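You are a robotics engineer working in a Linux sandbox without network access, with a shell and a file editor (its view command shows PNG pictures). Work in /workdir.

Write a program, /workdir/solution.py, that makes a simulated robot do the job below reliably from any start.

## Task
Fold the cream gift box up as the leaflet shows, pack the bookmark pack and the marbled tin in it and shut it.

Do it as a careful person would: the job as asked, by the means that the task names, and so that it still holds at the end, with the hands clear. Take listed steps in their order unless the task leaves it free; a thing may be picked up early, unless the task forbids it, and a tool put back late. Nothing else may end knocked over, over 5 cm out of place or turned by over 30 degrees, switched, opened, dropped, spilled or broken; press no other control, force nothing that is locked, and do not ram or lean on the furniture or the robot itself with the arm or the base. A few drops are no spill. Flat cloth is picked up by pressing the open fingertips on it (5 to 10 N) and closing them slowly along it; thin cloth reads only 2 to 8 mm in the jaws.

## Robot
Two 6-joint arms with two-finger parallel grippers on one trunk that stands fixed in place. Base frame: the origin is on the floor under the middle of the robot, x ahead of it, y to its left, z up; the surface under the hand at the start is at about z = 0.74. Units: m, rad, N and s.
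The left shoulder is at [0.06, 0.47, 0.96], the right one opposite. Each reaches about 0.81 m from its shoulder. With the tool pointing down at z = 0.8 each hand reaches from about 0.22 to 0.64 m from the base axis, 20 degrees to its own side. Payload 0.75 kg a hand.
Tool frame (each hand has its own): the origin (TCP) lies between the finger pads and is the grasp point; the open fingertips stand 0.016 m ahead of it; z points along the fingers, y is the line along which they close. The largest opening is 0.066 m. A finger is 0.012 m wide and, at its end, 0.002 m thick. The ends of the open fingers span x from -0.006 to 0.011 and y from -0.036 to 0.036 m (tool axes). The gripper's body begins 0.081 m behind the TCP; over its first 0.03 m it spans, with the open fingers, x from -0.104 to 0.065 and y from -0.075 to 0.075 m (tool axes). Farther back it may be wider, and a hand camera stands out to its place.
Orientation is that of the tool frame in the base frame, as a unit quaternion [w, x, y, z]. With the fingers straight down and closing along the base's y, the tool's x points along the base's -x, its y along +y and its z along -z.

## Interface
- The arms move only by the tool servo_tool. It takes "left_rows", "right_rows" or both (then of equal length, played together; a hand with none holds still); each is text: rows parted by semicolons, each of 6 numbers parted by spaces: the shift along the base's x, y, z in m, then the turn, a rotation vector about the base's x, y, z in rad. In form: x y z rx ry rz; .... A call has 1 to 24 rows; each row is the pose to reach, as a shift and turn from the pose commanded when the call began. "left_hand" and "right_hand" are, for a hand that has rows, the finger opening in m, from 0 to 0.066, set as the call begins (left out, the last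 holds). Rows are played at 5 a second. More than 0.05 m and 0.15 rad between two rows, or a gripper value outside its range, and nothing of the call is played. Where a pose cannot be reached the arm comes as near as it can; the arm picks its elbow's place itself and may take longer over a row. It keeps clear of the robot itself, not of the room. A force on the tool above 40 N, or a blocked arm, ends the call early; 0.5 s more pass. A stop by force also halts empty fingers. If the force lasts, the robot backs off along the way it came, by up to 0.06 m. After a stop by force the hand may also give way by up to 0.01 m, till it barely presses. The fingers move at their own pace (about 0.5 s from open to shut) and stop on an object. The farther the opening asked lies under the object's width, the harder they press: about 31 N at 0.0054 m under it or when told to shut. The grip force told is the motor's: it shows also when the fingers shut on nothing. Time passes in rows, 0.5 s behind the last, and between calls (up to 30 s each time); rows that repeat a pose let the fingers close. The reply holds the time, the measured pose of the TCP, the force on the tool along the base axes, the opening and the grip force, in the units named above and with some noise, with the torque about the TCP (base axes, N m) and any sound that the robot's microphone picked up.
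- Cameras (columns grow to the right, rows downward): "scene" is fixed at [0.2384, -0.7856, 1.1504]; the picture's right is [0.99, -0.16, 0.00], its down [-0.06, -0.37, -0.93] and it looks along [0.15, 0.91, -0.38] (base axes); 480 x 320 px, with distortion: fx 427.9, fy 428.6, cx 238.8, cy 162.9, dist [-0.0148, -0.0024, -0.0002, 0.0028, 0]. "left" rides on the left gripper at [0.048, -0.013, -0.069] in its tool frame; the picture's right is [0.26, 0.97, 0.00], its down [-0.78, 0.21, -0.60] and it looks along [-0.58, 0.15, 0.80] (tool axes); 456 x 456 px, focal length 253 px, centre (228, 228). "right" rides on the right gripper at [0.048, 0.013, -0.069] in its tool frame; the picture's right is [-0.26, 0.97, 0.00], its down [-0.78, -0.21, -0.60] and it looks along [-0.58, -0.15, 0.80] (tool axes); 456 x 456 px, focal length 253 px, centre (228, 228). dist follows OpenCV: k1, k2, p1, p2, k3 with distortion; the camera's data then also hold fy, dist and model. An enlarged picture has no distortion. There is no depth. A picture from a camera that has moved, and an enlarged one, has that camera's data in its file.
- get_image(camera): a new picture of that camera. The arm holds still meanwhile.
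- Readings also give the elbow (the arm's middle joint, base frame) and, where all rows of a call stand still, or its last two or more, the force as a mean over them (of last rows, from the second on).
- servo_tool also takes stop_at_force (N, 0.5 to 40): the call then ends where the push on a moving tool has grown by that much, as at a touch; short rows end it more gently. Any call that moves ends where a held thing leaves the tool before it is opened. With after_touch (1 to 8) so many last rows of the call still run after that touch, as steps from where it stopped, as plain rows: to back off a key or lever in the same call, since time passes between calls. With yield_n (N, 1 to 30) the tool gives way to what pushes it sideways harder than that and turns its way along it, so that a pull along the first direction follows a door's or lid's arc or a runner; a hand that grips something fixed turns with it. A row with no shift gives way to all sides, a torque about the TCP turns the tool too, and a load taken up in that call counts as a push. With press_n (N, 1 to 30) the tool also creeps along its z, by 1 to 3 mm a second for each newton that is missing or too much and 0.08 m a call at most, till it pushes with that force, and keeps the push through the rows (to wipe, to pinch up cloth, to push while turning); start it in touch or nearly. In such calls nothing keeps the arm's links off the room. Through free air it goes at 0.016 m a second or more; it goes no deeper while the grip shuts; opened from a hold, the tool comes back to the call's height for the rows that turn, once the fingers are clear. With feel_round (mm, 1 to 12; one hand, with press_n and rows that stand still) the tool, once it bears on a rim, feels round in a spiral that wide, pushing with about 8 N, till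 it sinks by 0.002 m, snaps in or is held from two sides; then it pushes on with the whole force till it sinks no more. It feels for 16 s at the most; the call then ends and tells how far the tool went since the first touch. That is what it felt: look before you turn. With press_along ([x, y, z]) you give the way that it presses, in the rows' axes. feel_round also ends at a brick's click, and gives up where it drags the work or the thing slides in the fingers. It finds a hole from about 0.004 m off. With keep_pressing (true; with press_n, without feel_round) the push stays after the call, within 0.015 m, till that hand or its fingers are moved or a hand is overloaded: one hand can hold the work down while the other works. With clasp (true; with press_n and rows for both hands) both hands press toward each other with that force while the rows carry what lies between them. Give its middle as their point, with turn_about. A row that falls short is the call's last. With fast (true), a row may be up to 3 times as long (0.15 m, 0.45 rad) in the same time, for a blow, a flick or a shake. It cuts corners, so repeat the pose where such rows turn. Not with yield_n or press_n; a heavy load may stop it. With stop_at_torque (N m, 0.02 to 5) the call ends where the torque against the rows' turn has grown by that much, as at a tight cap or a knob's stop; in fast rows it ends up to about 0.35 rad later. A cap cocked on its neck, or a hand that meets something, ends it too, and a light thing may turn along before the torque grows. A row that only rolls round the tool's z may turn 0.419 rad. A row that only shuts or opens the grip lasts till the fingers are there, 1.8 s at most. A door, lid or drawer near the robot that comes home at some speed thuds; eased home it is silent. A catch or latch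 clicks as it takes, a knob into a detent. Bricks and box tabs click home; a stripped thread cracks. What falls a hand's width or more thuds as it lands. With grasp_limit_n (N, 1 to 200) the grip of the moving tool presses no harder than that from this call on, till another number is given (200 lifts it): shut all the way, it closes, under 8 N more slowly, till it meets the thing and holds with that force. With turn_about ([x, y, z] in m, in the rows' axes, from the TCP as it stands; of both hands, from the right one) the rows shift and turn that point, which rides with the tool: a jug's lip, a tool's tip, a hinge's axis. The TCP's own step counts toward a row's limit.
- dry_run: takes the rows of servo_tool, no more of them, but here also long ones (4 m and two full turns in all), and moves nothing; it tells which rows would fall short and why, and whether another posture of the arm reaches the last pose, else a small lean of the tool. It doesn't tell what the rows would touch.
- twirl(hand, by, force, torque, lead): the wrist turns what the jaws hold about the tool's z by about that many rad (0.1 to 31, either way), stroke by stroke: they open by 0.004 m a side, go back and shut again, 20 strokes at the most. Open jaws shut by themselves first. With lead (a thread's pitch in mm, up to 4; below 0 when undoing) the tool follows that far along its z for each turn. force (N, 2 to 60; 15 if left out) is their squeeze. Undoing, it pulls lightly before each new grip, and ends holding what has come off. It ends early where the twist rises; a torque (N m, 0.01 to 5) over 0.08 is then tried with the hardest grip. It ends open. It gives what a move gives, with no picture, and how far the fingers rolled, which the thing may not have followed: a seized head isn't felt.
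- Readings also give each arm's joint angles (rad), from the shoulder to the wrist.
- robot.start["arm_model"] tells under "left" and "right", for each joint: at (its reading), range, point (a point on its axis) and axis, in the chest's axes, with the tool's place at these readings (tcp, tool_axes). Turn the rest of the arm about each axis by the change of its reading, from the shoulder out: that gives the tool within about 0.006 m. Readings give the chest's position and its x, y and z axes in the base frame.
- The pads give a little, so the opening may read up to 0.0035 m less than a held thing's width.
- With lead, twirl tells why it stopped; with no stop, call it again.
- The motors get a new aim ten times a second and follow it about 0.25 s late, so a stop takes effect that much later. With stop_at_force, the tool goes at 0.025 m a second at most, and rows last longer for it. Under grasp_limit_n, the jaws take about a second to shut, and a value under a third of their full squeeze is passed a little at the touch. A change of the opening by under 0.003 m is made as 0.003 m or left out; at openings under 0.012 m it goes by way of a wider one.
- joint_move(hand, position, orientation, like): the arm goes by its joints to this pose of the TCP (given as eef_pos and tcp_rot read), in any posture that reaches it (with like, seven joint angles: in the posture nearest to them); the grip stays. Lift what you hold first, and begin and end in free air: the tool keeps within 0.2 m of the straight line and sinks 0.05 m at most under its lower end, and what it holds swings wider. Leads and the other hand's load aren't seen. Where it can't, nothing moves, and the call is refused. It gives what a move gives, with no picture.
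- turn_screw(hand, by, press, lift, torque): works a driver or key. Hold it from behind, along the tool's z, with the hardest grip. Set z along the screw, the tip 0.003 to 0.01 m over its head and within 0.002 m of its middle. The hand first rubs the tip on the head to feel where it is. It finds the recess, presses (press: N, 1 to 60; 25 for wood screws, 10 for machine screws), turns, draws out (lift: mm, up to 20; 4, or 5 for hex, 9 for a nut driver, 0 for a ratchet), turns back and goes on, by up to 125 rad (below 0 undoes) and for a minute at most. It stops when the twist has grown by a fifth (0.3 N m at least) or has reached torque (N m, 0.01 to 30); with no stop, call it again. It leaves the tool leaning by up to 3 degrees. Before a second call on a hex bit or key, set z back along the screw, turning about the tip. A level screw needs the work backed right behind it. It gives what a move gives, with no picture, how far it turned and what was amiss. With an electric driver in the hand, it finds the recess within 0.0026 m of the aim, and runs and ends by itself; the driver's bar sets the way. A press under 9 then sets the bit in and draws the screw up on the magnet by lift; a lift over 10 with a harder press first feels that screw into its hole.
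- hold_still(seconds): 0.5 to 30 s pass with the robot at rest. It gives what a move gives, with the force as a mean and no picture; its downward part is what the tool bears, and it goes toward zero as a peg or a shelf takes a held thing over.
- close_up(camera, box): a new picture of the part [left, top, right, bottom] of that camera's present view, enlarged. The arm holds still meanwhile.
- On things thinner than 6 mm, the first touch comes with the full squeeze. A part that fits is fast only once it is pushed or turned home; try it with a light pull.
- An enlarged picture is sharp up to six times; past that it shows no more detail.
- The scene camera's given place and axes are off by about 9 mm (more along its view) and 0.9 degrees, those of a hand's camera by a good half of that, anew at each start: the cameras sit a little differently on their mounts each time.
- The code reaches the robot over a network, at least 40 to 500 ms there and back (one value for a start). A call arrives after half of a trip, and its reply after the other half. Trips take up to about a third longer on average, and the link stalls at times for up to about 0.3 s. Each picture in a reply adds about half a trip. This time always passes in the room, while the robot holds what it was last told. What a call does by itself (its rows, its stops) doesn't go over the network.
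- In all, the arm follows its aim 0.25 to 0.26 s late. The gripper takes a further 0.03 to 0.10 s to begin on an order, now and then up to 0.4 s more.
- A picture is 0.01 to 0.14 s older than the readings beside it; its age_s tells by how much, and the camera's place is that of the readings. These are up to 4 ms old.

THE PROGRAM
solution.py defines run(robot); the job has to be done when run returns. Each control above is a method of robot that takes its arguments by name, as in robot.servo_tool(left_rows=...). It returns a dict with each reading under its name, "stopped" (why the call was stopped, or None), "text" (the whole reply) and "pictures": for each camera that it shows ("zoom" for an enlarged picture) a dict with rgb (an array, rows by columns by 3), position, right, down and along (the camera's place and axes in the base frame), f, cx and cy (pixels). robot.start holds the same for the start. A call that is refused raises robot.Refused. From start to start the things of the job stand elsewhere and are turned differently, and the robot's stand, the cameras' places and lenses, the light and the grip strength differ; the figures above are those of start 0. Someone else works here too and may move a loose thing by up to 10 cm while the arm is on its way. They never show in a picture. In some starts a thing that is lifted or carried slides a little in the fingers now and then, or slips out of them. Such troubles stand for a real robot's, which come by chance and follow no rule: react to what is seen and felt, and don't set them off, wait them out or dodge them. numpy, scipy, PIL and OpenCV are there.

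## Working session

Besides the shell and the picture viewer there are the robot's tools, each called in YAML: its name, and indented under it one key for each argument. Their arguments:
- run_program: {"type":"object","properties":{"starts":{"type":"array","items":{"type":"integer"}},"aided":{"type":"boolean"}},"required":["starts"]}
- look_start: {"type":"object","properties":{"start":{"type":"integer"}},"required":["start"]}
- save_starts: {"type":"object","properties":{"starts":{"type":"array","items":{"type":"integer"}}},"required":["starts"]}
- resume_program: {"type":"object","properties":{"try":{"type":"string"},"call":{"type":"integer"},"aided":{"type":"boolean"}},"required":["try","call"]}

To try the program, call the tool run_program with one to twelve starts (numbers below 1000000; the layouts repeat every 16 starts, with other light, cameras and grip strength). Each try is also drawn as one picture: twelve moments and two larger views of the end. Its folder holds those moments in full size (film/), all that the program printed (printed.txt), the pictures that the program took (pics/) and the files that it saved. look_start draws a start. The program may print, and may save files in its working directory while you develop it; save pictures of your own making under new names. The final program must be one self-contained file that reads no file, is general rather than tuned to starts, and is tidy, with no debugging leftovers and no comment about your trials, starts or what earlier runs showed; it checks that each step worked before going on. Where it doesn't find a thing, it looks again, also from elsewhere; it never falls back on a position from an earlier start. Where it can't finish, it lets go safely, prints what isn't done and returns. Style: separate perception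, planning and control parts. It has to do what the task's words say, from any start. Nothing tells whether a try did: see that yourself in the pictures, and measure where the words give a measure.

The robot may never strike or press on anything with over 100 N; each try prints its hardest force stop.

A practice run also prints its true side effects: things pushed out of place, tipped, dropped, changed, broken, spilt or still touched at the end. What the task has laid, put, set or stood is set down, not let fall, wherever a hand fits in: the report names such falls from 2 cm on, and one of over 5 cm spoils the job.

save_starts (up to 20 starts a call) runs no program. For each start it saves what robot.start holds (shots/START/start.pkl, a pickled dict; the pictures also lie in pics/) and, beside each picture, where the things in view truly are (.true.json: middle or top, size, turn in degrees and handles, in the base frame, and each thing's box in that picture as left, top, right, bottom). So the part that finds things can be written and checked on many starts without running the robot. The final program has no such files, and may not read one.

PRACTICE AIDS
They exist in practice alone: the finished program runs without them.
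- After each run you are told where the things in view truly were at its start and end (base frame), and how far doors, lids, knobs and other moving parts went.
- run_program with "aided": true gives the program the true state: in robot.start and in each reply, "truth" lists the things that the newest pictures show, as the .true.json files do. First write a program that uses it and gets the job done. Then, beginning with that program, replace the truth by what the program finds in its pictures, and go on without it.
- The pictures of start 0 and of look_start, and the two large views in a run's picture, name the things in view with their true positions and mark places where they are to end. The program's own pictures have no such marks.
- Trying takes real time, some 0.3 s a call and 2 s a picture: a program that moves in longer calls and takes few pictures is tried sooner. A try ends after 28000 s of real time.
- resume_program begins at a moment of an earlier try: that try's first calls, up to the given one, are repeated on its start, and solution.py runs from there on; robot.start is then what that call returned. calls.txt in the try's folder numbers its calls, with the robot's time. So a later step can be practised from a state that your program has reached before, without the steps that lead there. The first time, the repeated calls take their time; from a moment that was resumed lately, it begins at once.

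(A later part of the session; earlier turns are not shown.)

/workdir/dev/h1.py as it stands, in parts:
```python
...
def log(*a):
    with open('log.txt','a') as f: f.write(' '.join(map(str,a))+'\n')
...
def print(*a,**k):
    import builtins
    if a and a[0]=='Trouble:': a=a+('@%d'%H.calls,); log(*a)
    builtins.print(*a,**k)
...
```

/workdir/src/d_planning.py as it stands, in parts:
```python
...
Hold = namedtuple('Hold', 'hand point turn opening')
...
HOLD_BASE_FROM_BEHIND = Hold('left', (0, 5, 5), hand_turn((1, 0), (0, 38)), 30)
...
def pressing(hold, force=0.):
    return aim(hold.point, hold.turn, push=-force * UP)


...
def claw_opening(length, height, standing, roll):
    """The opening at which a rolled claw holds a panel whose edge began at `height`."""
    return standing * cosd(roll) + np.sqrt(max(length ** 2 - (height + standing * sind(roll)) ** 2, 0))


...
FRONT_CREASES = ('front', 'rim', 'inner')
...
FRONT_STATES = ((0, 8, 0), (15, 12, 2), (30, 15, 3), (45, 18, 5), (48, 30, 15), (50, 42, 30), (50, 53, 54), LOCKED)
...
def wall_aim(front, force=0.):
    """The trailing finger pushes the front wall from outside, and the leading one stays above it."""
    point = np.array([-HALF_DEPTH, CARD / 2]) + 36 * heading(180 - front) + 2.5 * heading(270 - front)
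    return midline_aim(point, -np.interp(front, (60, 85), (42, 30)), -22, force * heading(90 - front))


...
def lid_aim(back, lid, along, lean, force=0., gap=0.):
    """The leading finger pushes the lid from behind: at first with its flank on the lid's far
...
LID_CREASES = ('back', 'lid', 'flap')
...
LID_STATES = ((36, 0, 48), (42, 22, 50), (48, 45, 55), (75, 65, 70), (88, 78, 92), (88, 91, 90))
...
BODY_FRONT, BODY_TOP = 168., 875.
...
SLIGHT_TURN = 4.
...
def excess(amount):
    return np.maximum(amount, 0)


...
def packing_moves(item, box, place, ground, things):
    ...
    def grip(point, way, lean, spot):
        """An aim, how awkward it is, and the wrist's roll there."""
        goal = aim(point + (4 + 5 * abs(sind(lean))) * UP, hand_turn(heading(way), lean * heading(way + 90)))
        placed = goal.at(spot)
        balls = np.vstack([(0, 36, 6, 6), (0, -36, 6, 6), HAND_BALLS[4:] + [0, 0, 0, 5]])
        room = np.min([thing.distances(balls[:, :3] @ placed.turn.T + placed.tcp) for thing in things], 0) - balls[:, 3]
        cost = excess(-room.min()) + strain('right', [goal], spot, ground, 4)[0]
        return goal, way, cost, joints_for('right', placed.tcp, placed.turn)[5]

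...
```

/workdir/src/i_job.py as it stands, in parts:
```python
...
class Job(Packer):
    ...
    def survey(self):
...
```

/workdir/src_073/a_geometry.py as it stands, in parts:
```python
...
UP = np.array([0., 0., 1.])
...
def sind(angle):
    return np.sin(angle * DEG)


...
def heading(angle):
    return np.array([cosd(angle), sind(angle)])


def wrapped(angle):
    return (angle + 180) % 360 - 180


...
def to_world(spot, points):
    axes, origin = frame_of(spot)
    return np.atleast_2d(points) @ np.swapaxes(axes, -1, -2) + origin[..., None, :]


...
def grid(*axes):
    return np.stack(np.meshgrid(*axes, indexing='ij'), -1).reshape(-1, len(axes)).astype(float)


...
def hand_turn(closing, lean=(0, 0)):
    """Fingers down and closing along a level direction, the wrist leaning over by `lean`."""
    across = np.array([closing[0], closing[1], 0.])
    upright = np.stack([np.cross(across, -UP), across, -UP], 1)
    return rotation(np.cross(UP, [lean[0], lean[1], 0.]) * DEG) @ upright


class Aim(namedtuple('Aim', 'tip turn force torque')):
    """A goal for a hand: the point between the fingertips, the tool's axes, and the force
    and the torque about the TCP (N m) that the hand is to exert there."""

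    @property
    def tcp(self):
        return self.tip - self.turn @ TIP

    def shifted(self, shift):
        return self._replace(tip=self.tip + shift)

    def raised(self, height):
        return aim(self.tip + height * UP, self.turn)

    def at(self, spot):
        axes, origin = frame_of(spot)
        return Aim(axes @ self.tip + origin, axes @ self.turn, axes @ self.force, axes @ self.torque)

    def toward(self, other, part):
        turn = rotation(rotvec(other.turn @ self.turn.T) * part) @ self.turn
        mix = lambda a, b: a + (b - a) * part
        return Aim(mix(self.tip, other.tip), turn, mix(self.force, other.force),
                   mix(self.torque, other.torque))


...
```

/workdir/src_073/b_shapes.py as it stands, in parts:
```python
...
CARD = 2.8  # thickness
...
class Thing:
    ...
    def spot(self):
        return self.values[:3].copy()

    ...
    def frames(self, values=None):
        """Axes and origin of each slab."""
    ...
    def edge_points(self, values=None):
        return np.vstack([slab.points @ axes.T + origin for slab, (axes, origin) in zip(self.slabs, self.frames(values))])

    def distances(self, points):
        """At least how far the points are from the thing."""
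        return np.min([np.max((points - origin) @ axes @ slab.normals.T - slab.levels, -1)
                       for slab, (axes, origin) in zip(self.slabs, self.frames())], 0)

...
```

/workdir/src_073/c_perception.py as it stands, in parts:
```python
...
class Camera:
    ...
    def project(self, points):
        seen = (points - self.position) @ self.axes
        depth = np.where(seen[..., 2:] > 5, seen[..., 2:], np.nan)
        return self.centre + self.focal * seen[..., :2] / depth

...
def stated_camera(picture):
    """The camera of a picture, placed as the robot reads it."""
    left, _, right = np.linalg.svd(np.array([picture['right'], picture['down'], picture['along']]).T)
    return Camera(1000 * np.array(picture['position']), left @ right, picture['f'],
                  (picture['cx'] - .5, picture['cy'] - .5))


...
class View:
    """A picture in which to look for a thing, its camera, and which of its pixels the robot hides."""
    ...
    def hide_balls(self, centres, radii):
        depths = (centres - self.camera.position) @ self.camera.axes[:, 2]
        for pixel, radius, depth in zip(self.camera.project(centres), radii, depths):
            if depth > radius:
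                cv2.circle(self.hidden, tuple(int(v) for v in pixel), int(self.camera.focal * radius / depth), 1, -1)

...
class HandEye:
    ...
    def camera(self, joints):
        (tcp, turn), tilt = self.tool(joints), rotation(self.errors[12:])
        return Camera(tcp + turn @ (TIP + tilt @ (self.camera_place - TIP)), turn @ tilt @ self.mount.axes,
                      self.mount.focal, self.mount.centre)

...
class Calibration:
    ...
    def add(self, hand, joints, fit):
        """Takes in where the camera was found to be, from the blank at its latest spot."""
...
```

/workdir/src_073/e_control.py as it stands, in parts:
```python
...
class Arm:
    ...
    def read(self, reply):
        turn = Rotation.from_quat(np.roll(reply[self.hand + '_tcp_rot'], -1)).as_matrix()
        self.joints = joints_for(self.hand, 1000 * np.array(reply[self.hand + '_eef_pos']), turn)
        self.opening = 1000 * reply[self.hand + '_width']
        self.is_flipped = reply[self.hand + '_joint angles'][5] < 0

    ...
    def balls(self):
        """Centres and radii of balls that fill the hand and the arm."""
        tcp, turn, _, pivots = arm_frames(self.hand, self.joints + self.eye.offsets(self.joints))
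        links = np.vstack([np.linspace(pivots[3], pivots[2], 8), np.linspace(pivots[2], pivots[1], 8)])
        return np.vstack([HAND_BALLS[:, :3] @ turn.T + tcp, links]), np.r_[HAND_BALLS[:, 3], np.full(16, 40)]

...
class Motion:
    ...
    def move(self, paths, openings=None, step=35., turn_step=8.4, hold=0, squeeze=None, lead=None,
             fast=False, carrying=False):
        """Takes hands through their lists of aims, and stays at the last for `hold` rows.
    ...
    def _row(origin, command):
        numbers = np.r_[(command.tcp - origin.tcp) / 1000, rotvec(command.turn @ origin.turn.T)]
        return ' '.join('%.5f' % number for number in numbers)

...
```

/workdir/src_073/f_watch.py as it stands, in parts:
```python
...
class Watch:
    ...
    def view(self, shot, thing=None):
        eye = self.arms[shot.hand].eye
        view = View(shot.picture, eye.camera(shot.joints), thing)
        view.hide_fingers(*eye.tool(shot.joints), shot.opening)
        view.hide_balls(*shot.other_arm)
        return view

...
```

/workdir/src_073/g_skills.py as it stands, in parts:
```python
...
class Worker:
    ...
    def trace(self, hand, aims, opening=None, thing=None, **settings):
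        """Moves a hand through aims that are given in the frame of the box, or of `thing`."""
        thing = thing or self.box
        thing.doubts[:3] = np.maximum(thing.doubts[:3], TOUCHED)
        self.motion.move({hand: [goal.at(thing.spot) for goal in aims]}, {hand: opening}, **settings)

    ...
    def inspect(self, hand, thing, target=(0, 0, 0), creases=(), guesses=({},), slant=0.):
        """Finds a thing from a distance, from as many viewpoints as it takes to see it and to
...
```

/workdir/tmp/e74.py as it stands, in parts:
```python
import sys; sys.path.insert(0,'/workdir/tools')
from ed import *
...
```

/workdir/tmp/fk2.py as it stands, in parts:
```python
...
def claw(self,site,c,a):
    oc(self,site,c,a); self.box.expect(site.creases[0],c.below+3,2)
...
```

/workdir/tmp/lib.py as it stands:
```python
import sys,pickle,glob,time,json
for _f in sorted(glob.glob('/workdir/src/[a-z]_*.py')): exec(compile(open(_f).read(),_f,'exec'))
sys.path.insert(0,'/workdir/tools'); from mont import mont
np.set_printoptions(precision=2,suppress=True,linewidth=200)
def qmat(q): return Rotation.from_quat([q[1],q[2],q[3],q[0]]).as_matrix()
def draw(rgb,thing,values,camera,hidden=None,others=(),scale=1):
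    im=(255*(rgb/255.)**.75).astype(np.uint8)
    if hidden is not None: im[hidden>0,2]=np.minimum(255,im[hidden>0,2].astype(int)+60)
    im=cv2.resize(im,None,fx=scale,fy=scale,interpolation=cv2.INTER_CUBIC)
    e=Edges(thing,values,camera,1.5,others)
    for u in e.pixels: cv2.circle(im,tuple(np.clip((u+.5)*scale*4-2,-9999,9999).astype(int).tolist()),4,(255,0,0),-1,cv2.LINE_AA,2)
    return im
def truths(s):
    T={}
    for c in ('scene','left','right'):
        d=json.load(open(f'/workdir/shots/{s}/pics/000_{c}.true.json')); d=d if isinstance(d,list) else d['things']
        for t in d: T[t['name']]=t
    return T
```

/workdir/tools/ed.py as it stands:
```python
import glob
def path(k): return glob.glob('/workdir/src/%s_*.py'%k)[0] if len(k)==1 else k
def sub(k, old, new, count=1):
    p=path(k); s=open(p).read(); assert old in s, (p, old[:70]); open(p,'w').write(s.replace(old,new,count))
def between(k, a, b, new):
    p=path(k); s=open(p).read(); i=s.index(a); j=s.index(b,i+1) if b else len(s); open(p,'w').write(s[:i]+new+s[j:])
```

View /workdir/tmp/lv.png

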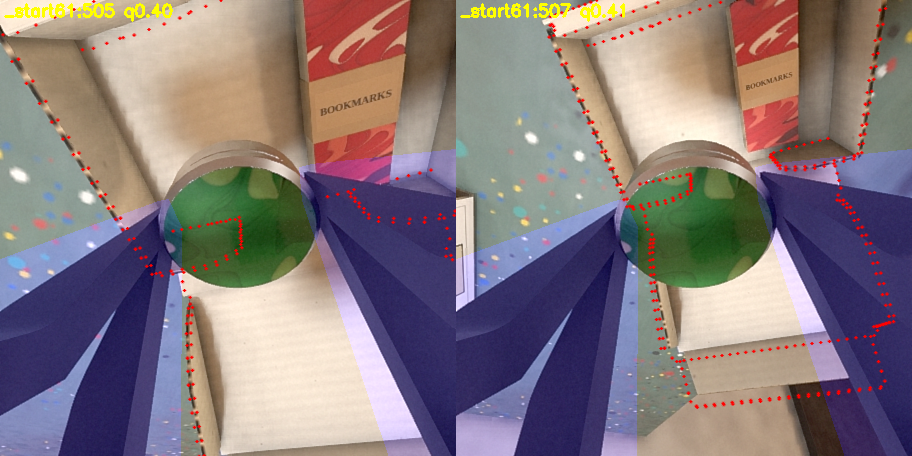

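```bash
cd /workdir; cat src/b_shapes.py; sed -n '260,$p' src/c_perception.py; cat tools/build.sh; awk 'length>130' src/*.py | wc -l; awk 'length>120' src/*.py | wc -l; python3 -m pyflakes --version
```

```text
# ======================================================================================
# Shapes of the things
# ======================================================================================

CARD = 2.8  # thickness
HALF_WIDTH, HALF_DEPTH, WALL = 91.5, 66.6, 47.1
RIM, INNER, LID, FLAP = 6.7, 44., 122.9, 39.2
EAR_CREASE, WING_CREASE = 63.2, 87.
BLANK_MIDDLE = np.array([0., 55., 0.])
INSIDE = np.array([(-76., -53.), (76., 60.)])  # what the wings and the flap leave free

# Usual colours of the surfaces. Card turns from SHADED to LIT as it faces up.
COLOURS = {'table': (84, 100, 95), 'card': (205, 192, 178), 'shaded': (160, 140, 115),
           'cut': (115, 95, 70), 'print': (105, 120, 185), 'red': (190, 75, 75),
           'band': (195, 165, 130), 'green': (90, 150, 80)}


def colour_code(rgb):
    """Brightness and two hues, such that light and colour cast only add a constant."""
    red, green, blue = np.moveaxis(np.log(np.asarray(rgb, np.float32) + 12), -1, 0)
    return np.stack([red, 3 * (red - green), 1.5 * (blue - green)], -1)


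class Slab:
    """A convex outline with a thickness: one rigid piece of a thing."""

    def __init__(self, part, outline, low=0., high=CARD, looks=('card', 'card', 'cut'), creases=()):
        corners = np.array(outline, float)
        self.part = part
        sides = np.roll(corners, -1, 0) - corners
        normals = unit(sides[:, ::-1] * [1, -1])
        normals *= np.sign(np.sum(normals * (corners - corners.mean(0)), 1))[:, None]
        self.normals = np.vstack([UP, -UP, np.c_[normals, np.zeros(len(corners))]])
        self.levels = np.r_[high, -low, np.sum(normals * corners, 1)]
        faces = list(looks[:2]) + ['card' if k in creases else looks[2] for k in range(len(corners))]
        self.codes = colour_code([COLOURS[face] for face in faces])
        self.is_card = np.array([face == 'card' for face in faces])
        self.corners = np.c_[corners, np.full(len(corners), high)]
        points, tangents = [], []
        for corner, side in zip(corners, sides):
            count = int(round(np.linalg.norm(side) / 7))
            for k, z in itertools.product(range(count), (low, high) if high - low > 1 else (high,)):
                points.append([*(corner + side * (k + .5) / count), z])
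                tangents.append([*unit(side), 0])
        self.points, self.tangents = np.array(points), np.array(tangents)

    def first_hit(self, eye, rays):
        """For rays in the slab's own frame: how far off it is met (or inf), and on which face."""
        slope = rays @ self.normals.T + 1e-9
        reach = (self.levels - self.normals @ eye) / slope
        entries = np.where(slope < 0, reach, -np.inf)
        entry, leaving = entries.max(1), np.where(slope >= 0, reach, np.inf).min(1)
        return np.where((entry > 0) & (entry < leaving), entry, np.inf), entries.argmax(1)


def mirrored(*right_half):
    return list(right_half) + [(-x, y) for x, y in reversed(right_half)]


def band(half_width, near, far):
    return mirrored((half_width, near), (half_width, far))


Crease = namedtuple('Crease', 'parent point outward')


def box_pieces():
    """The blank's creases and slabs, as it lies flat."""
    creases = {'front': Crease('base', (0, -HALF_DEPTH), (0, -1)),
               'rim': Crease('front', (0, -113.7), (0, -1)),
               'inner': Crease('rim', (0, -120.4), (0, -1)),
               'back': Crease('base', (0, HALF_DEPTH), (0, 1)),
               'lid': Crease('back', (0, 113.6), (0, 1)),
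               'flap': Crease('lid', (0, 236.5), (0, 1))}
    slabs = [Slab('base', band(HALF_WIDTH, -HALF_DEPTH, HALF_DEPTH), creases=range(4)),
             Slab('front', band(HALF_WIDTH, -65.5, -114.5), creases=(1, 3)),
             Slab('rim', band(88, -112.6, -121.5), creases=(1, 3)),
             Slab('inner', mirrored((88, -119.6), (85, -164.3)), creases=(3,)),
             Slab('back', band(HALF_WIDTH, 65.5, 113.6), creases=(1, 3)),
             Slab('lid', band(88, 112.5, 237), looks=('card', 'print', 'card')),
             Slab('flap', mirrored((82, 235.5), (70.5, 275.7)), creases=(3,))]
    for side, sign in (('near', -1), ('far', 1)):
        flip = lambda *corners: [(sign * x, y) for x, y in corners]
        wall, wing = side + ' side', side + ' wing'
        front_ear, back_ear = side + ' front ear', side + ' back ear'
        creases.update({wall: Crease('base', (sign * HALF_WIDTH, 0), (sign, 0)),
                        front_ear: Crease(wall, (0, -EAR_CREASE), (0, -1)),
                        back_ear: Crease(wall, (0, EAR_CREASE), (0, 1)),
                        wing: Crease('lid', (sign * WING_CREASE, 185), (sign, 0))})
        slabs += [
            Slab(wall, flip((90.4, -63.2), (138.7, -63.2), (138.7, 63.2), (90.4, 63.2)), creases=(0, 2, 3)),
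            Slab(front_ear, flip((94, -62), (136.4, -62), (136.4, -103), (125.5, -122.2), (94, -122.2)),
                 creases=(0,)),
            Slab(back_ear, flip((94, 62), (136.4, 62), (136.4, 98), (126, 116.7), (94, 116.7)), creases=(0,)),
            Slab(wing, flip((87, 231), (87, 120.5), (94, 120.5), (110, 133), (126, 165), (126, 217)),
                 creases=(0,)),
            Slab('inner', flip((32, -163), (67, -163), (65, -167.4), (34, -167.4))),
            Slab('base', flip((32, -61.7), (68.5, -61.7), (68.5, -57), (32, -57)), CARD, CARD + .1,
                 ('table',) * 3)]
    return creases, slabs


class Thing:
    """Slabs joined by creases. `values` holds the spot and then each crease's angle;
    `doubts` holds how far each of them may be off. It lies `level` above the table."""

    turn_limit = 180  # beyond which a turn looks like a smaller one
    least_quality = .55  # of a fit to a picture

    def __init__(self, name, slabs, creases=()):
        self.name, self.slabs, self.creases, self.level = name, slabs, dict(creases), 0.
        self.index = {crease: 3 + k for k, crease in enumerate(self.creases)}
        self.is_red = any(slab.codes[0, 1] > 1.3 for slab in slabs)
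        self.values = np.zeros(3 + len(self.creases))
        self.doubts = np.r_[100., 100., 100., np.full(len(self.creases), .1)]

    @property
    def spot(self):
        return self.values[:3].copy()

    def __getitem__(self, crease):
        return self.values[self.index[crease]]

    def expect(self, crease, angle, doubt):
        self.values[self.index[crease]], self.doubts[self.index[crease]] = angle, doubt

    def expect_between(self, crease, least, most):
        self.expect(crease, (least + most) / 2, (most - least) / 4)

    def unsettle(self, creases, doubt):
        for crease in creases:
            self.expect(crease, self[crease], max(doubt, self.doubts[self.index[crease]]))

    def supposing(self, angles, moved):
        """A copy whose creases stand at about the given angles, and that may have been moved."""
        other = copy.copy(self)
        other.values, other.doubts = self.values.copy(), self.doubts.copy()
        other.doubts[:3] += 100 * moved
        for crease, angle in angles.items():
            other.expect(crease, angle, 5)
        return other

    def is_sure_of(self, crease):
        return self.doubts[self.index[crease]] < 4

    def doubtful_parts(self):
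        """The parts that hang on a crease whose angle is hardly known."""
        parts = []
        for name, crease in self.creases.items():
            if crease.parent in parts or self.doubts[self.index[name]] > 6:
                parts.append(name)
        return parts

    def frames(self, values=None):
        """Axes and origin of each slab."""
        values = self.values if values is None else values
        axes, origin = frame_of(values[:3])
        parts = {'base': (axes, origin + self.level * UP)}
        for (name, crease), angle in zip(self.creases.items(), values[3:]):
            axes, origin = parts[crease.parent]
            x, y = crease.outward
            turn = about(0, y * angle * DEG) if y else about(1, -x * angle * DEG)
            pivot = np.array([*crease.point, CARD / 2])
            parts[name] = axes @ turn, origin + axes @ (pivot - turn @ pivot)
        return [parts[slab.part] for slab in self.slabs]

    def corners(self):
        """The slabs' corners in the thing's own frame."""
        frames = self.frames(np.r_[0, 0, 0, self.values[3:]])
        return np.vstack([slab.corners @ axes.T + origin - TABLE * UP
                          for slab, (axes, origin) in zip(self.slabs, frames)])

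    def edge_points(self, values=None):
        return np.vstack([slab.points @ axes.T + origin for slab, (axes, origin) in zip(self.slabs, self.frames(values))])

    def distances(self, points):
        """At least how far the points are from the thing."""
        return np.min([np.max((points - origin) @ axes @ slab.normals.T - slab.levels, -1)
                       for slab, (axes, origin) in zip(self.slabs, self.frames())], 0)

    @property
    def radius(self):
        return np.linalg.norm(self.corners(), axis=1).max()


class Item(Thing):
    """A rigid thing to pack. Its width lies along its x."""

    def __init__(self, name, width, length, height, slabs):
        super().__init__(name, slabs)
        self.width, self.length, self.height = width, length, height
        self.is_round = width == length
        self.turn_limit, self.least_quality = (0, .45) if self.is_round else (90, .55)


def make_box():
    creases, slabs = box_pieces()
    return Thing('box', slabs, creases)


def make_pack():
    return Item('bookmark pack', 42, 100, 18,
                [Slab('base', band(21, -50, 50), 0, 18, ('red', 'shaded', 'shaded')),
                 Slab('base', band(21, -15, 15), 18, 18.1, ('band',) * 3)])


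def make_tin():
    green_top = [23 * heading(angle) for angle in range(0, 360, 10)]
    return Item('tin', 51, 51, 20, [Slab('base', green_top, 19.9, 20, ('green',) * 3)])


            values[k] = search_angle(thing, values, crease, view, rough.camera, others)
    return refine(thing, values, view, CALIBRATED, (4, 3, 2, 2), others)


def camera_by_fingers(pictures, camera):
    """Where a hand's camera sits in the tool frame, told by the outline of the open fingers."""
    brightness = np.mean([colour_code(picture['rgb'])[..., 0] for picture in pictures], 0)
    points, outward = [], []
    for outline in (FINGERTIP, FINGERTIP * [1, -1, 1]):
        pixels = camera.project(outline)
        for k in range(3):
            normal = unit((pixels[k + 1] - pixels[k])[::-1] * [1, -1])
            points.append(np.linspace(outline[k], outline[k + 1], 12)[2:-2])
            outward += [normal * np.sign(normal @ (pixels[k] - pixels.mean(0)))] * 8
    shift = np.zeros(3)
    for span, step, blur in ((18, 2, 3), (3, .6, 1.2), (.6, .2, .8)):
        shifts = shift + grid(*[steps_up_to(span, step)] * 3)
        pixels, blurred = camera.project(np.vstack(points) - shifts[:, None]), cv2.GaussianBlur(brightness, (0, 0), blur)
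        outside, inside = (cv2.remap(blurred, np.float32(pixels + side * blur * np.array(outward)), None, cv2.INTER_LINEAR)
                           for side in (1, -1))
        shift = shifts[np.minimum(outside - inside, 1).sum(1).argmax()]
    return camera.position + shift


class HandEye:
    """Where a hand and its camera truly are. `errors` holds each joint's offset, how that grows
    with its angle, and the camera's turn on its mount; `bias` is what the latest look adds."""

    SPREAD = np.r_[.02, .02, .02, .04, .04, .07, .01, .01, .01, .004, .008, .002, .01, .01, .01]
    USUAL_JOINTS = np.array([0., .6, 1.1, 0., 1.3, 0.])

    def __init__(self, hand, tcp, turn, camera):
        self.hand, self.errors, self.bias = hand, np.zeros(len(self.SPREAD)), np.zeros(3)
        self.mount = Camera((camera.position - tcp) @ turn, turn.T @ camera.axes, camera.focal, camera.centre)
        self.camera_place = self.mount.position

    def joints_of(self, stated):
        turn = stated.axes @ self.mount.axes.T
        return joints_for(self.hand, stated.position - turn @ self.mount.position, turn)

    def offsets(self, joints):
        return self.errors[:6] + self.errors[6:12] * (joints - self.USUAL_JOINTS)

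    def tool(self, joints):
        return tool_pose(self.hand, joints + self.offsets(joints))

    def camera(self, joints):
        (tcp, turn), tilt = self.tool(joints), rotation(self.errors[12:])
        return Camera(tcp + turn @ (TIP + tilt @ (self.camera_place - TIP)), turn @ tilt @ self.mount.axes,
                      self.mount.focal, self.mount.centre)

    def settle(self, joints, found):
        """Takes in where a picture showed the camera to be."""
        due, tip = self.camera(joints), aim_of_tool(*self.tool(joints)).tip
        self.bias = found.position + found.axes @ due.axes.T @ (tip - due.position) - tip


class Calibration:
    """Finds both hands' errors, and the spots at which the blank lay, from all its sightings."""

    NOISE = np.diag([.8, .8, .8, .003, .003, .002]) ** 2

    def __init__(self, eyes):
        self.eyes, self.spots, self.sightings = eyes, [], []

    def count(self, hand):
        return sum(sighting[0] == hand for sighting in self.sightings)

    def add(self, hand, joints, fit):
        """Takes in where the camera was found to be, from the blank at its latest spot."""
        axes, origin = frame_of(fit.values[:3])
        whitening = np.linalg.inv(np.linalg.cholesky(fit.camera_covariance + self.NOISE))
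        self.sightings.append((hand, joints, len(self.spots) - 1, whitening,
                               (fit.camera.position - origin) @ axes, axes.T @ fit.camera.axes))
        start = np.concatenate([self.eyes[hand].errors for hand in HANDS] + self.spots)
        self._adopt(least_squares(self._misfits, start, args=(np.array(self.spots),), x_scale='jac',
                                  loss='soft_l1', f_scale=2).x)

    def _adopt(self, state):
        count = len(HandEye.SPREAD)
        self.eyes['left'].errors, self.eyes['right'].errors, spots = np.split(state, [count, 2 * count])
        self.spots = list(spots.reshape(-1, 3))

    def _misfits(self, state, guesses):
        self._adopt(state)
        misfits = [eye.errors / eye.SPREAD for eye in self.eyes.values()] + list((self.spots - guesses) / 100)
        for hand, joints, k, whitening, position, axes in self.sightings:
            due, (turn, origin) = self.eyes[hand].camera(joints), frame_of(self.spots[k])
            misfits.append(whitening @ np.r_[origin + turn @ position - due.position, rotvec(turn @ axes @ due.axes.T)])
        return np.concatenate(misfits)


class TableMap:
    """Where the table top lies bare, and where something stands on it or beside it."""

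    CELL, CORNER, SHAPE = 8., np.array([120., -640.]), (100, 170)

    def __init__(self, sightings, covered):
        """`sightings` pairs each view with the things that lay in it; `covered` are things
        that are taken to have table under them."""
        cells = self.CORNER + self.CELL * grid(*map(range, self.SHAPE))
        cells = np.c_[cells, np.full(len(cells), TABLE)]
        bare, other = np.zeros((2, len(cells)))
        for view, things in sightings:
            rays = unit(cells - view.camera.position)
            pieces = [piece for thing in things for piece in zip(thing.slabs, thing.frames())]
            screened = np.isfinite(render(pieces, view.camera.position, rays)[0])
            colours = view.colours(view.camera.project(cells)[:, None], 1.5)[:, 0]
            near_blank = ndimage.binary_dilation(screened.reshape(self.SHAPE), iterations=6).ravel()
            screened = ndimage.binary_dilation(screened.reshape(self.SHAPE)).ravel()
            seen = np.isfinite(colours[:, 0]) & ~screened & (rays[:, 2] < -.45)
            if np.sum(seen & near_blank) > 30:
                usual = np.quantile(colours[seen & near_blank, 1], .3)
                alike = colours[:, 1] < usual + .25
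                bare += seen & alike
                other += seen & ~alike
        under = [render(zip(thing.slabs, thing.frames()), to_world(thing.spot, 5000 * UP)[0],
                        unit(cells - to_world(thing.spot, 5000 * UP)[0]))[0] < np.inf for thing in covered]
        table = (2 * bare > other) | (np.any(under, 0) & (other == 0))
        table = ndimage.median_filter(table.reshape(self.SHAPE), 3)
        table = ndimage.binary_fill_holes(ndimage.binary_closing(table, iterations=3))
        table = ndimage.binary_opening(table, iterations=3)
        patches, _ = ndimage.label(table)
        self.table = patches == 1 + np.argmax(np.bincount(patches[table])[1:])
        in_front = (np.cumsum(self.table, 0) == 0) & self.table.any(0)
        patches, _ = ndimage.label(~self.table & ~in_front)
        self.standing = np.isin(patches, patches[-1][patches[-1] > 0])
        depth = lambda area: self.CELL * (ndimage.distance_transform_edt(area) - ndimage.distance_transform_edt(~area))
        self._support, self._clearance = depth(self.table), depth(~self.standing)

    def _read(self, field, points):
        index = np.moveaxis((points[..., :2] - self.CORNER) / self.CELL, -1, 0)
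        return ndimage.map_coordinates(field, index, order=1, mode='nearest')

    def support(self, points):
        """How far inside the table's edges the points lie."""
        return self._read(self._support, points)

    def clearance(self, points):
        """How far the points lie from anything that stands."""
        return self._read(self._clearance, points)


#!/bin/bash
# usage: tools/build.sh [dev files...]  (none = final program)
cd /workdir; cat src/[a-z]_*.py "$@" > solution.py; python3 -m py_compile solution.py
6
23
python3.13: No module named pyflakes
```

```bash
cd /workdir; cat > tmp/lq.py <<'EOF'
import glob,re
for r in sorted(glob.glob('/workdir/runs/07[013]_*')+glob.glob('/workdir/runs/06[89]_*')):
    try: L=open(r+'/log.txt').read().split('\n')
    except: continue
    step=None; out=[]; w=66
    for l in L:
        m=re.match(r'== STEP (\d+)',l)
        if m: step=int(m.group(1))
        if step not in (10,11): continue
        m=re.search(r' R n\d+ .* w([\d.]+) F.* g(\d+)',l)
        if m: w=float(m.group(1)); g=int(m.group(2))
        m=re.match(r'LOOK (\d+) r box ok=(\d) q=([\d.]+) n=(\d+)',l)
        if m and g>5: out.append('%d:%s/%s'%(step,m.group(3),m.group(4)))
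    if out: print(r[-11:],*out)
EOF
python3 tmp/lq.py; awk 'length>120 {print FILENAME":"FNR": "$0}' src/*.py
```

```text
069_start32 10:0.64/31 11:0.66/121
069_start34 10:0.51/73 10:0.62/48 11:0.61/71
069_start37 10:0.74/50 11:0.62/55
069_start41 10:0.65/46 11:0.77/49
069_start42 10:0.76/38 11:0.66/140
069_start47 10:0.78/28 11:0.67/124
070_start49 10:0.78/79 11:0.68/51
070_start51 10:0.82/37 11:0.73/65
070_start52 10:0.56/73 11:0.59/38
070_start55 10:0.44/31 10:0.62/116 11:0.60/40
070_start56 10:0.85/52 11:0.62/37
070_start59 10:0.62/71 11:0.63/96
073_start61 10:0.74/42 11:0.40/50 11:0.41/144 11:0.65/46
073_start66 10:0.18/36 10:0.68/165 11:0.62/42
073_start67 10:0.71/37 11:0.19/35 11:0.72/86
073_start68 10:0.26/19 10:0.80/92 11:0.61/48
073_start70 10:0.46/40 10:0.87/142 11:0.46/70 11:0.62/124
073_start71 10:0.66/27 11:0.38/64 11:0.70/128
073_start72 10:0.79/90 11:0.74/79
073_start74 10:0.66/63 11:0.57/61
073_start76 10:0.78/85 11:0.60/47
073_start77 10:0.58/59 11:0.55/61
073_start79 10:0.79/65 11:0.72/61
src/b_shapes.py:174:         return np.vstack([slab.points @ axes.T + origin for slab, (axes, origin) in zip(self.slabs, self.frames(values))])
src/c_perception.py:225:         motions = [thing.edge_points(state[:count] + change)[edges.chosen] - edges.points for change in .1 * np.eye(count)]
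src/c_perception.py:277:         pixels, blurred = camera.project(np.vstack(points) - shifts[:, None]), cv2.GaussianBlur(brightness, (0, 0), blur)
src/c_perception.py:278:         outside, inside = (cv2.remap(blurred, np.float32(pixels + side * blur * np.array(outward)), None, cv2.INTER_LINEAR)
src/d_planning.py:309:     return min(itertools.product(grid(range(340, 481, 20), range(-30, 171, 20)), (turn, turn - 360 * np.sign(turn))), key=cost)
src/d_planning.py:347:     return [Hold(hand, np.add(point, 3 * abs(sind(lean)) * UP), hand_turn(heading(way), lean * heading(way + 90)), opening)
src/d_planning.py:484:     room = np.min([z - floor, np.maximum(x - BODY_FRONT, z - BODY_TOP) - 20, aside, apart - 45, side * y + 190], 0) - radii
src/d_planning.py:491:     costs = abs(slants - slant) * (1 + 2 * (slants < slant)) + .1 * abs(ranges - distances[0]) + excess(50 - beside.min(1)) + 1e6 * ~usable
src/e_control.py:173:             texts = {arm.hand + '_rows': ';'.join(self._row(arm.command, row[arm.hand]) for row in chunk) for arm in arms}
src/f_watch.py:46:         views = [View(picture, stated_camera(picture), self.box)] + [self.view(shot, self.box) for shot in self.survey[-4:]]
src/g_skills.py:92:         self.trace(hold.hand, [pressing(hold).raised(5), pressing(hold), pressing(hold, force / 2), pressing(hold, force)])
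src/g_skills.py:124:         at_goal = lambda: np.linalg.norm(goal[:2] - box.spot[:2]) < 8 and abs(wrapped(goal[2] - box.spot[2])) <= SLIGHT_TURN
src/g_skills.py:133:         over = lambda spot, stages: {hold.hand: [pressing(hold, press).raised(height).at(spot) for height, press in stages]
src/g_skills.py:135:         self.motion.move(over(thing.spot, [(7, 0), (0, 0), (0, force)]), {hold.hand: hold.opening for hold in holds}, step=25)
src/h_folding.py:45:         trace([stance(roll, max(claw.closing, claw_opening(site.length, height, standing, roll)), 0, press, claw.pull * (roll < 20))
src/h_folding.py:50:             trace([stance(claw.roll, opening, 0, .7 * press) for opening in openings], claw.closing, squeeze=22, hold=5 * claw.pinch)
src/h_folding.py:103:         self.trace('left', [pressing(HOLD_BASE_FROM_BEHIND).raised(6).shifted([0, *shift]) for shift in ((0, 0), (37, 55), (95, 62))])
src/h_folding.py:127:         self.trace('right', [outside.raised(10), outside.raised(4)] + [wall_aim(angle, 1.5) for angle in angles], step=12, lead=.8)
src/h_folding.py:163:         self.inspect('right', self.box, (0, -70, 25), ['front'], [dict(zip(FRONT_CREASES, state)) for state in FRONT_STATES])
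src/h_folding.py:198:         left([lid_aim(82 + 8 * min(1, 3 * part), max(upright, 22 + 28 * part), 88 - 36 * part, 42 - 7 * part, 1.5 + 1.5 * part)
src/h_folding.py:232:         self.motion.move({'left': [arm.goal.raised(10), arm.goal.raised(40).shifted([0, 20, 0]), arm.goal.raised(90).shifted([0, 40, 0])]})
src/h_folding.py:239:         self.inspect('right', self.box, (0, 0, 45), ['back', 'lid'], [dict(zip(LID_CREASES, state)) for state in LID_STATES], 36)
src/h_folding.py:291:         item.values[:], item.level = [*to_world(self.box.spot, [*place, 0])[0, :2], wrapped(self.box.spot[2] + yaw)], CARD
```

```bash
cd /workdir; cat > tmp/e75.py <<'EOF'
import sys; sys.path.insert(0,'/workdir/tools')
from ed import *
sub('b','''        return np.vstack([slab.points @ axes.T + origin for slab, (axes, origin) in zip(self.slabs, self.frames(values))])''',
'''        return np.vstack([slab.points @ axes.T + origin
                          for slab, (axes, origin) in zip(self.slabs, self.frames(values))])''')
sub('c','''        motions = [thing.edge_points(state[:count] + change)[edges.chosen] - edges.points for change in .1 * np.eye(count)]''',
'''        motions = [thing.edge_points(state[:count] + change)[edges.chosen] - edges.points
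                   for change in .1 * np.eye(count)]''')
sub('c','''        pixels, blurred = camera.project(np.vstack(points) - shifts[:, None]), cv2.GaussianBlur(brightness, (0, 0), blur)
        outside, inside = (cv2.remap(blurred, np.float32(pixels + side * blur * np.array(outward)), None, cv2.INTER_LINEAR)
                           for side in (1, -1))''',
'''        pixels, across = camera.project(np.vstack(points) - shifts[:, None]), blur * np.array(outward)
        blurred = cv2.GaussianBlur(brightness, (0, 0), blur)
        outside, inside = (cv2.remap(blurred, np.float32(pixels + side * across), None, cv2.INTER_LINEAR)
                           for side in (1, -1))''')
sub('d','''    return min(itertools.product(grid(range(340, 481, 20), range(-30, 171, 20)), (turn, turn - 360 * np.sign(turn))), key=cost)''',
'''    places, ways = grid(range(340, 481, 20), range(-30, 171, 20)), (turn, turn - 360 * np.sign(turn))
    return min(itertools.product(places, ways), key=cost)''')
sub('d','''    return [Hold(hand, np.add(point, 3 * abs(sind(lean)) * UP), hand_turn(heading(way), lean * heading(way + 90)), opening)
''','''    return [Hold(hand, np.add(point, 3 * abs(sind(lean)) * UP), leaning_turn(way, lean), opening)
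''')
sub('d','''hand_turn(heading(way), lean * heading(way + 90)))
        placed''','''leaning_turn(way, lean))
        placed''')
sub('a','''class Aim(''','''def leaning_turn(way, lean):
    """Fingers closing along the heading `way`, the wrist leaning across it."""
    return hand_turn(heading(way), lean * heading(way + 90))


class Aim(''')
sub('d','''    room = np.min([z - floor, np.maximum(x - BODY_FRONT, z - BODY_TOP) - 20, aside, apart - 45, side * y + 190], 0) - radii
''','''    off_body = np.maximum(x - BODY_FRONT, z - BODY_TOP)
    room = np.min([z - floor, off_body - 20, aside, apart - 45, side * y + 190], 0) - radii
''')
sub('d','''    costs = abs(slants - slant) * (1 + 2 * (slants < slant)) + .1 * abs(ranges - distances[0]) + excess(50 - beside.min(1)) + 1e6 * ~usable
''','''    costs = (abs(slants - slant) * (1 + 2 * (slants < slant)) + .1 * abs(ranges - distances[0])
             + excess(50 - beside.min(1)) + 1e6 * ~usable)
''')
sub('e','''            texts = {arm.hand + '_rows': ';'.join(self._row(arm.command, row[arm.hand]) for row in chunk) for arm in arms}
''','''            texts = {arm.hand + '_rows': ';'.join(self._row(arm.command, row[arm.hand]) for row in chunk)
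                     for arm in arms}
''')
sub('f','''        views = [View(picture, stated_camera(picture), self.box)] + [self.view(shot, self.box) for shot in self.survey[-4:]]
        for arm in self.arms.values():
            views[0].hide_balls(*arm.balls())
''','''        scene = View(picture, stated_camera(picture), self.box)
        for arm in self.arms.values():
            scene.hide_balls(*arm.balls())
        views = [scene] + [self.view(shot, self.box) for shot in self.survey[-4:]]
''')
sub('g','''        self.trace(hold.hand, [pressing(hold).raised(5), pressing(hold), pressing(hold, force / 2), pressing(hold, force)])
''','''        self.trace(hold.hand, [pressing(hold).raised(5)] + [pressing(hold, force * part) for part in (0, .5, 1)])
''')
sub('g','''        at_goal = lambda: np.linalg.norm(goal[:2] - box.spot[:2]) < 8 and abs(wrapped(goal[2] - box.spot[2])) <= SLIGHT_TURN
''','''        at_goal = lambda: (np.linalg.norm(goal[:2] - box.spot[:2]) < 8
                           and abs(wrapped(goal[2] - box.spot[2])) <= SLIGHT_TURN)
''')
sub('g','''        over = lambda spot, stages: {hold.hand: [pressing(hold, press).raised(height).at(spot) for height, press in stages]
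                                     for hold in holds}
        self.motion.move(over(thing.spot, [(7, 0), (0, 0), (0, force)]), {hold.hand: hold.opening for hold in holds}, step=25)
''','''        over = lambda spot, stages: {
            hold.hand: [pressing(hold, press).raised(height).at(spot) for height, press in stages] for hold in holds}
        openings = {hold.hand: hold.opening for hold in holds}
        self.motion.move(over(thing.spot, [(7, 0), (0, 0), (0, force)]), openings, step=25)
''')
sub('h','''        trace([stance(roll, max(claw.closing, claw_opening(site.length, height, standing, roll)), 0, press, claw.pull * (roll < 20))
               for roll in rolls], claw.closing)
''','''        openings = [max(claw.closing, claw_opening(site.length, height, standing, roll)) for roll in rolls]
        trace([stance(roll, opening, 0, press, claw.pull * (roll < 20)) for roll, opening in zip(rolls, openings)],
              claw.closing)
''')
sub('h','''            trace([stance(claw.roll, opening, 0, .7 * press) for opening in openings], claw.closing, squeeze=22, hold=5 * claw.pinch)
''','''            trace([stance(claw.roll, opening, 0, .7 * press) for opening in openings], claw.closing,
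                  squeeze=22, hold=5 * claw.pinch)
''')
sub('h','''        self.trace('left', [pressing(HOLD_BASE_FROM_BEHIND).raised(6).shifted([0, *shift]) for shift in ((0, 0), (37, 55), (95, 62))])
''','''        lifted = pressing(HOLD_BASE_FROM_BEHIND).raised(6)
        self.trace('left', [lifted.shifted([0, *shift]) for shift in ((0, 0), (37, 55), (95, 62))])
''')
sub('h','''        self.trace('right', [outside.raised(10), outside.raised(4)] + [wall_aim(angle, 1.5) for angle in angles], step=12, lead=.8)
''','''        self.trace('right', [outside.raised(10), outside.raised(4)] + [wall_aim(angle, 1.5) for angle in angles],
                   step=12, lead=.8)
''')
sub('h','''        self.inspect('right', self.box, (0, -70, 25), ['front'], [dict(zip(FRONT_CREASES, state)) for state in FRONT_STATES])
''','''        guesses = [dict(zip(FRONT_CREASES, state)) for state in FRONT_STATES]
        self.inspect('right', self.box, (0, -70, 25), ['front'], guesses)
''')
sub('h','''        left([lid_aim(82 + 8 * min(1, 3 * part), max(upright, 22 + 28 * part), 88 - 36 * part, 42 - 7 * part, 1.5 + 1.5 * part)
              for part''','''        left([lid_aim(82 + 8 * min(1, 3 * part), max(upright, 22 + 28 * part), 88 - 36 * part, 42 - 7 * part,
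                      1.5 + 1.5 * part) for part''')
sub('h','''        self.motion.move({'left': [arm.goal.raised(10), arm.goal.raised(40).shifted([0, 20, 0]), arm.goal.raised(90).shifted([0, 40, 0])]})
''','''        self.motion.move({'left': [arm.goal.raised(z).shifted([0, y, 0]) for y, z in ((0, 10), (20, 40), (40, 90))]})
''')
sub('h','''        self.inspect('right', self.box, (0, 0, 45), ['back', 'lid'], [dict(zip(LID_CREASES, state)) for state in LID_STATES], 36)
''','''        guesses = [dict(zip(LID_CREASES, state)) for state in LID_STATES]
        self.inspect('right', self.box, (0, 0, 45), ['back', 'lid'], guesses, 36)
''')
sub('h','''        item.values[:], item.level = [*to_world(self.box.spot, [*place, 0])[0, :2], wrapped(self.box.spot[2] + yaw)], CARD
''','''        item.values[:] = *to_world(self.box.spot, [*place, 0])[0, :2], wrapped(self.box.spot[2] + yaw)
        item.level = CARD
''')
EOF
python3 tmp/e75.py; awk 'length>120 {print FILENAME":"FNR": "$0}' src/*.py; grep -n "pressing(hold, press).raised" src/g_skills.py; grep -n "def raised" -A2 src/a_geometry.py
```

```text
135:            hold.hand: [pressing(hold, press).raised(height).at(spot) for height, press in stages] for hold in holds}
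160:    def raised(self, height):
161-        return aim(self.tip + height * UP, self.turn)
162-
```

```bash
cd /workdir; cat > tmp/e76.py <<'EOF'
import sys; sys.path.insert(0,'/workdir/tools')
from ed import *
sub('g','''        over = lambda spot, stages: {
            hold.hand: [pressing(hold, press).raised(height).at(spot) for height, press in stages] for hold in holds}
''','''        over = lambda spot, stages: {hold.hand: [pressing(hold, press).shifted(height * UP).at(spot)
                                                 for height, press in stages] for hold in holds}
''')
EOF
python3 tmp/e76.py; tools/build.sh; cat > tmp/unused.py <<'EOF'
import ast,re,collections
s=open('/workdir/solution.py').read(); t=ast.parse(s)
names=set()
for n in ast.walk(t):
    if isinstance(n,(ast.FunctionDef,ast.ClassDef)): names.add(n.name)
for n in t.body:
    if isinstance(n,ast.Assign):
        for x in ast.walk(n.targets[0]):
            if isinstance(x,ast.Name): names.add(x.id)
print([n for n in names if len(re.findall(r'\b%s\b'%n,s))<2])
import builtins
defined=names|set(dir(builtins))
for n in ast.walk(t):
    if isinstance(n,ast.Name) and isinstance(n.ctx,ast.Store): defined.add(n.id)
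    if isinstance(n,ast.arg): defined.add(n.arg)
    if isinstance(n,ast.alias): defined.add((n.asname or n.name).split('.')[0])
    if isinstance(n,ast.ExceptHandler) and n.name: defined.add(n.name)
print({n.id for n in ast.walk(t) if isinstance(n,ast.Name)}-defined)
EOF
python3 tmp/unused.py; (cd tmp; timeout 500 python3 fk4.py 073_start79 073_start61 2>&1 | tail -5); rm -rf src_074; cp -r src src_074
```

```text
['__getitem__']
set()
073_start79 15 bLR near side[390,140,0] s206 bL front ears[380,-10,0] s188
073_start61 13 bR tR bL bLR bL near side[390,140,0] s104 bL front ears[380,-10,0] s102
```

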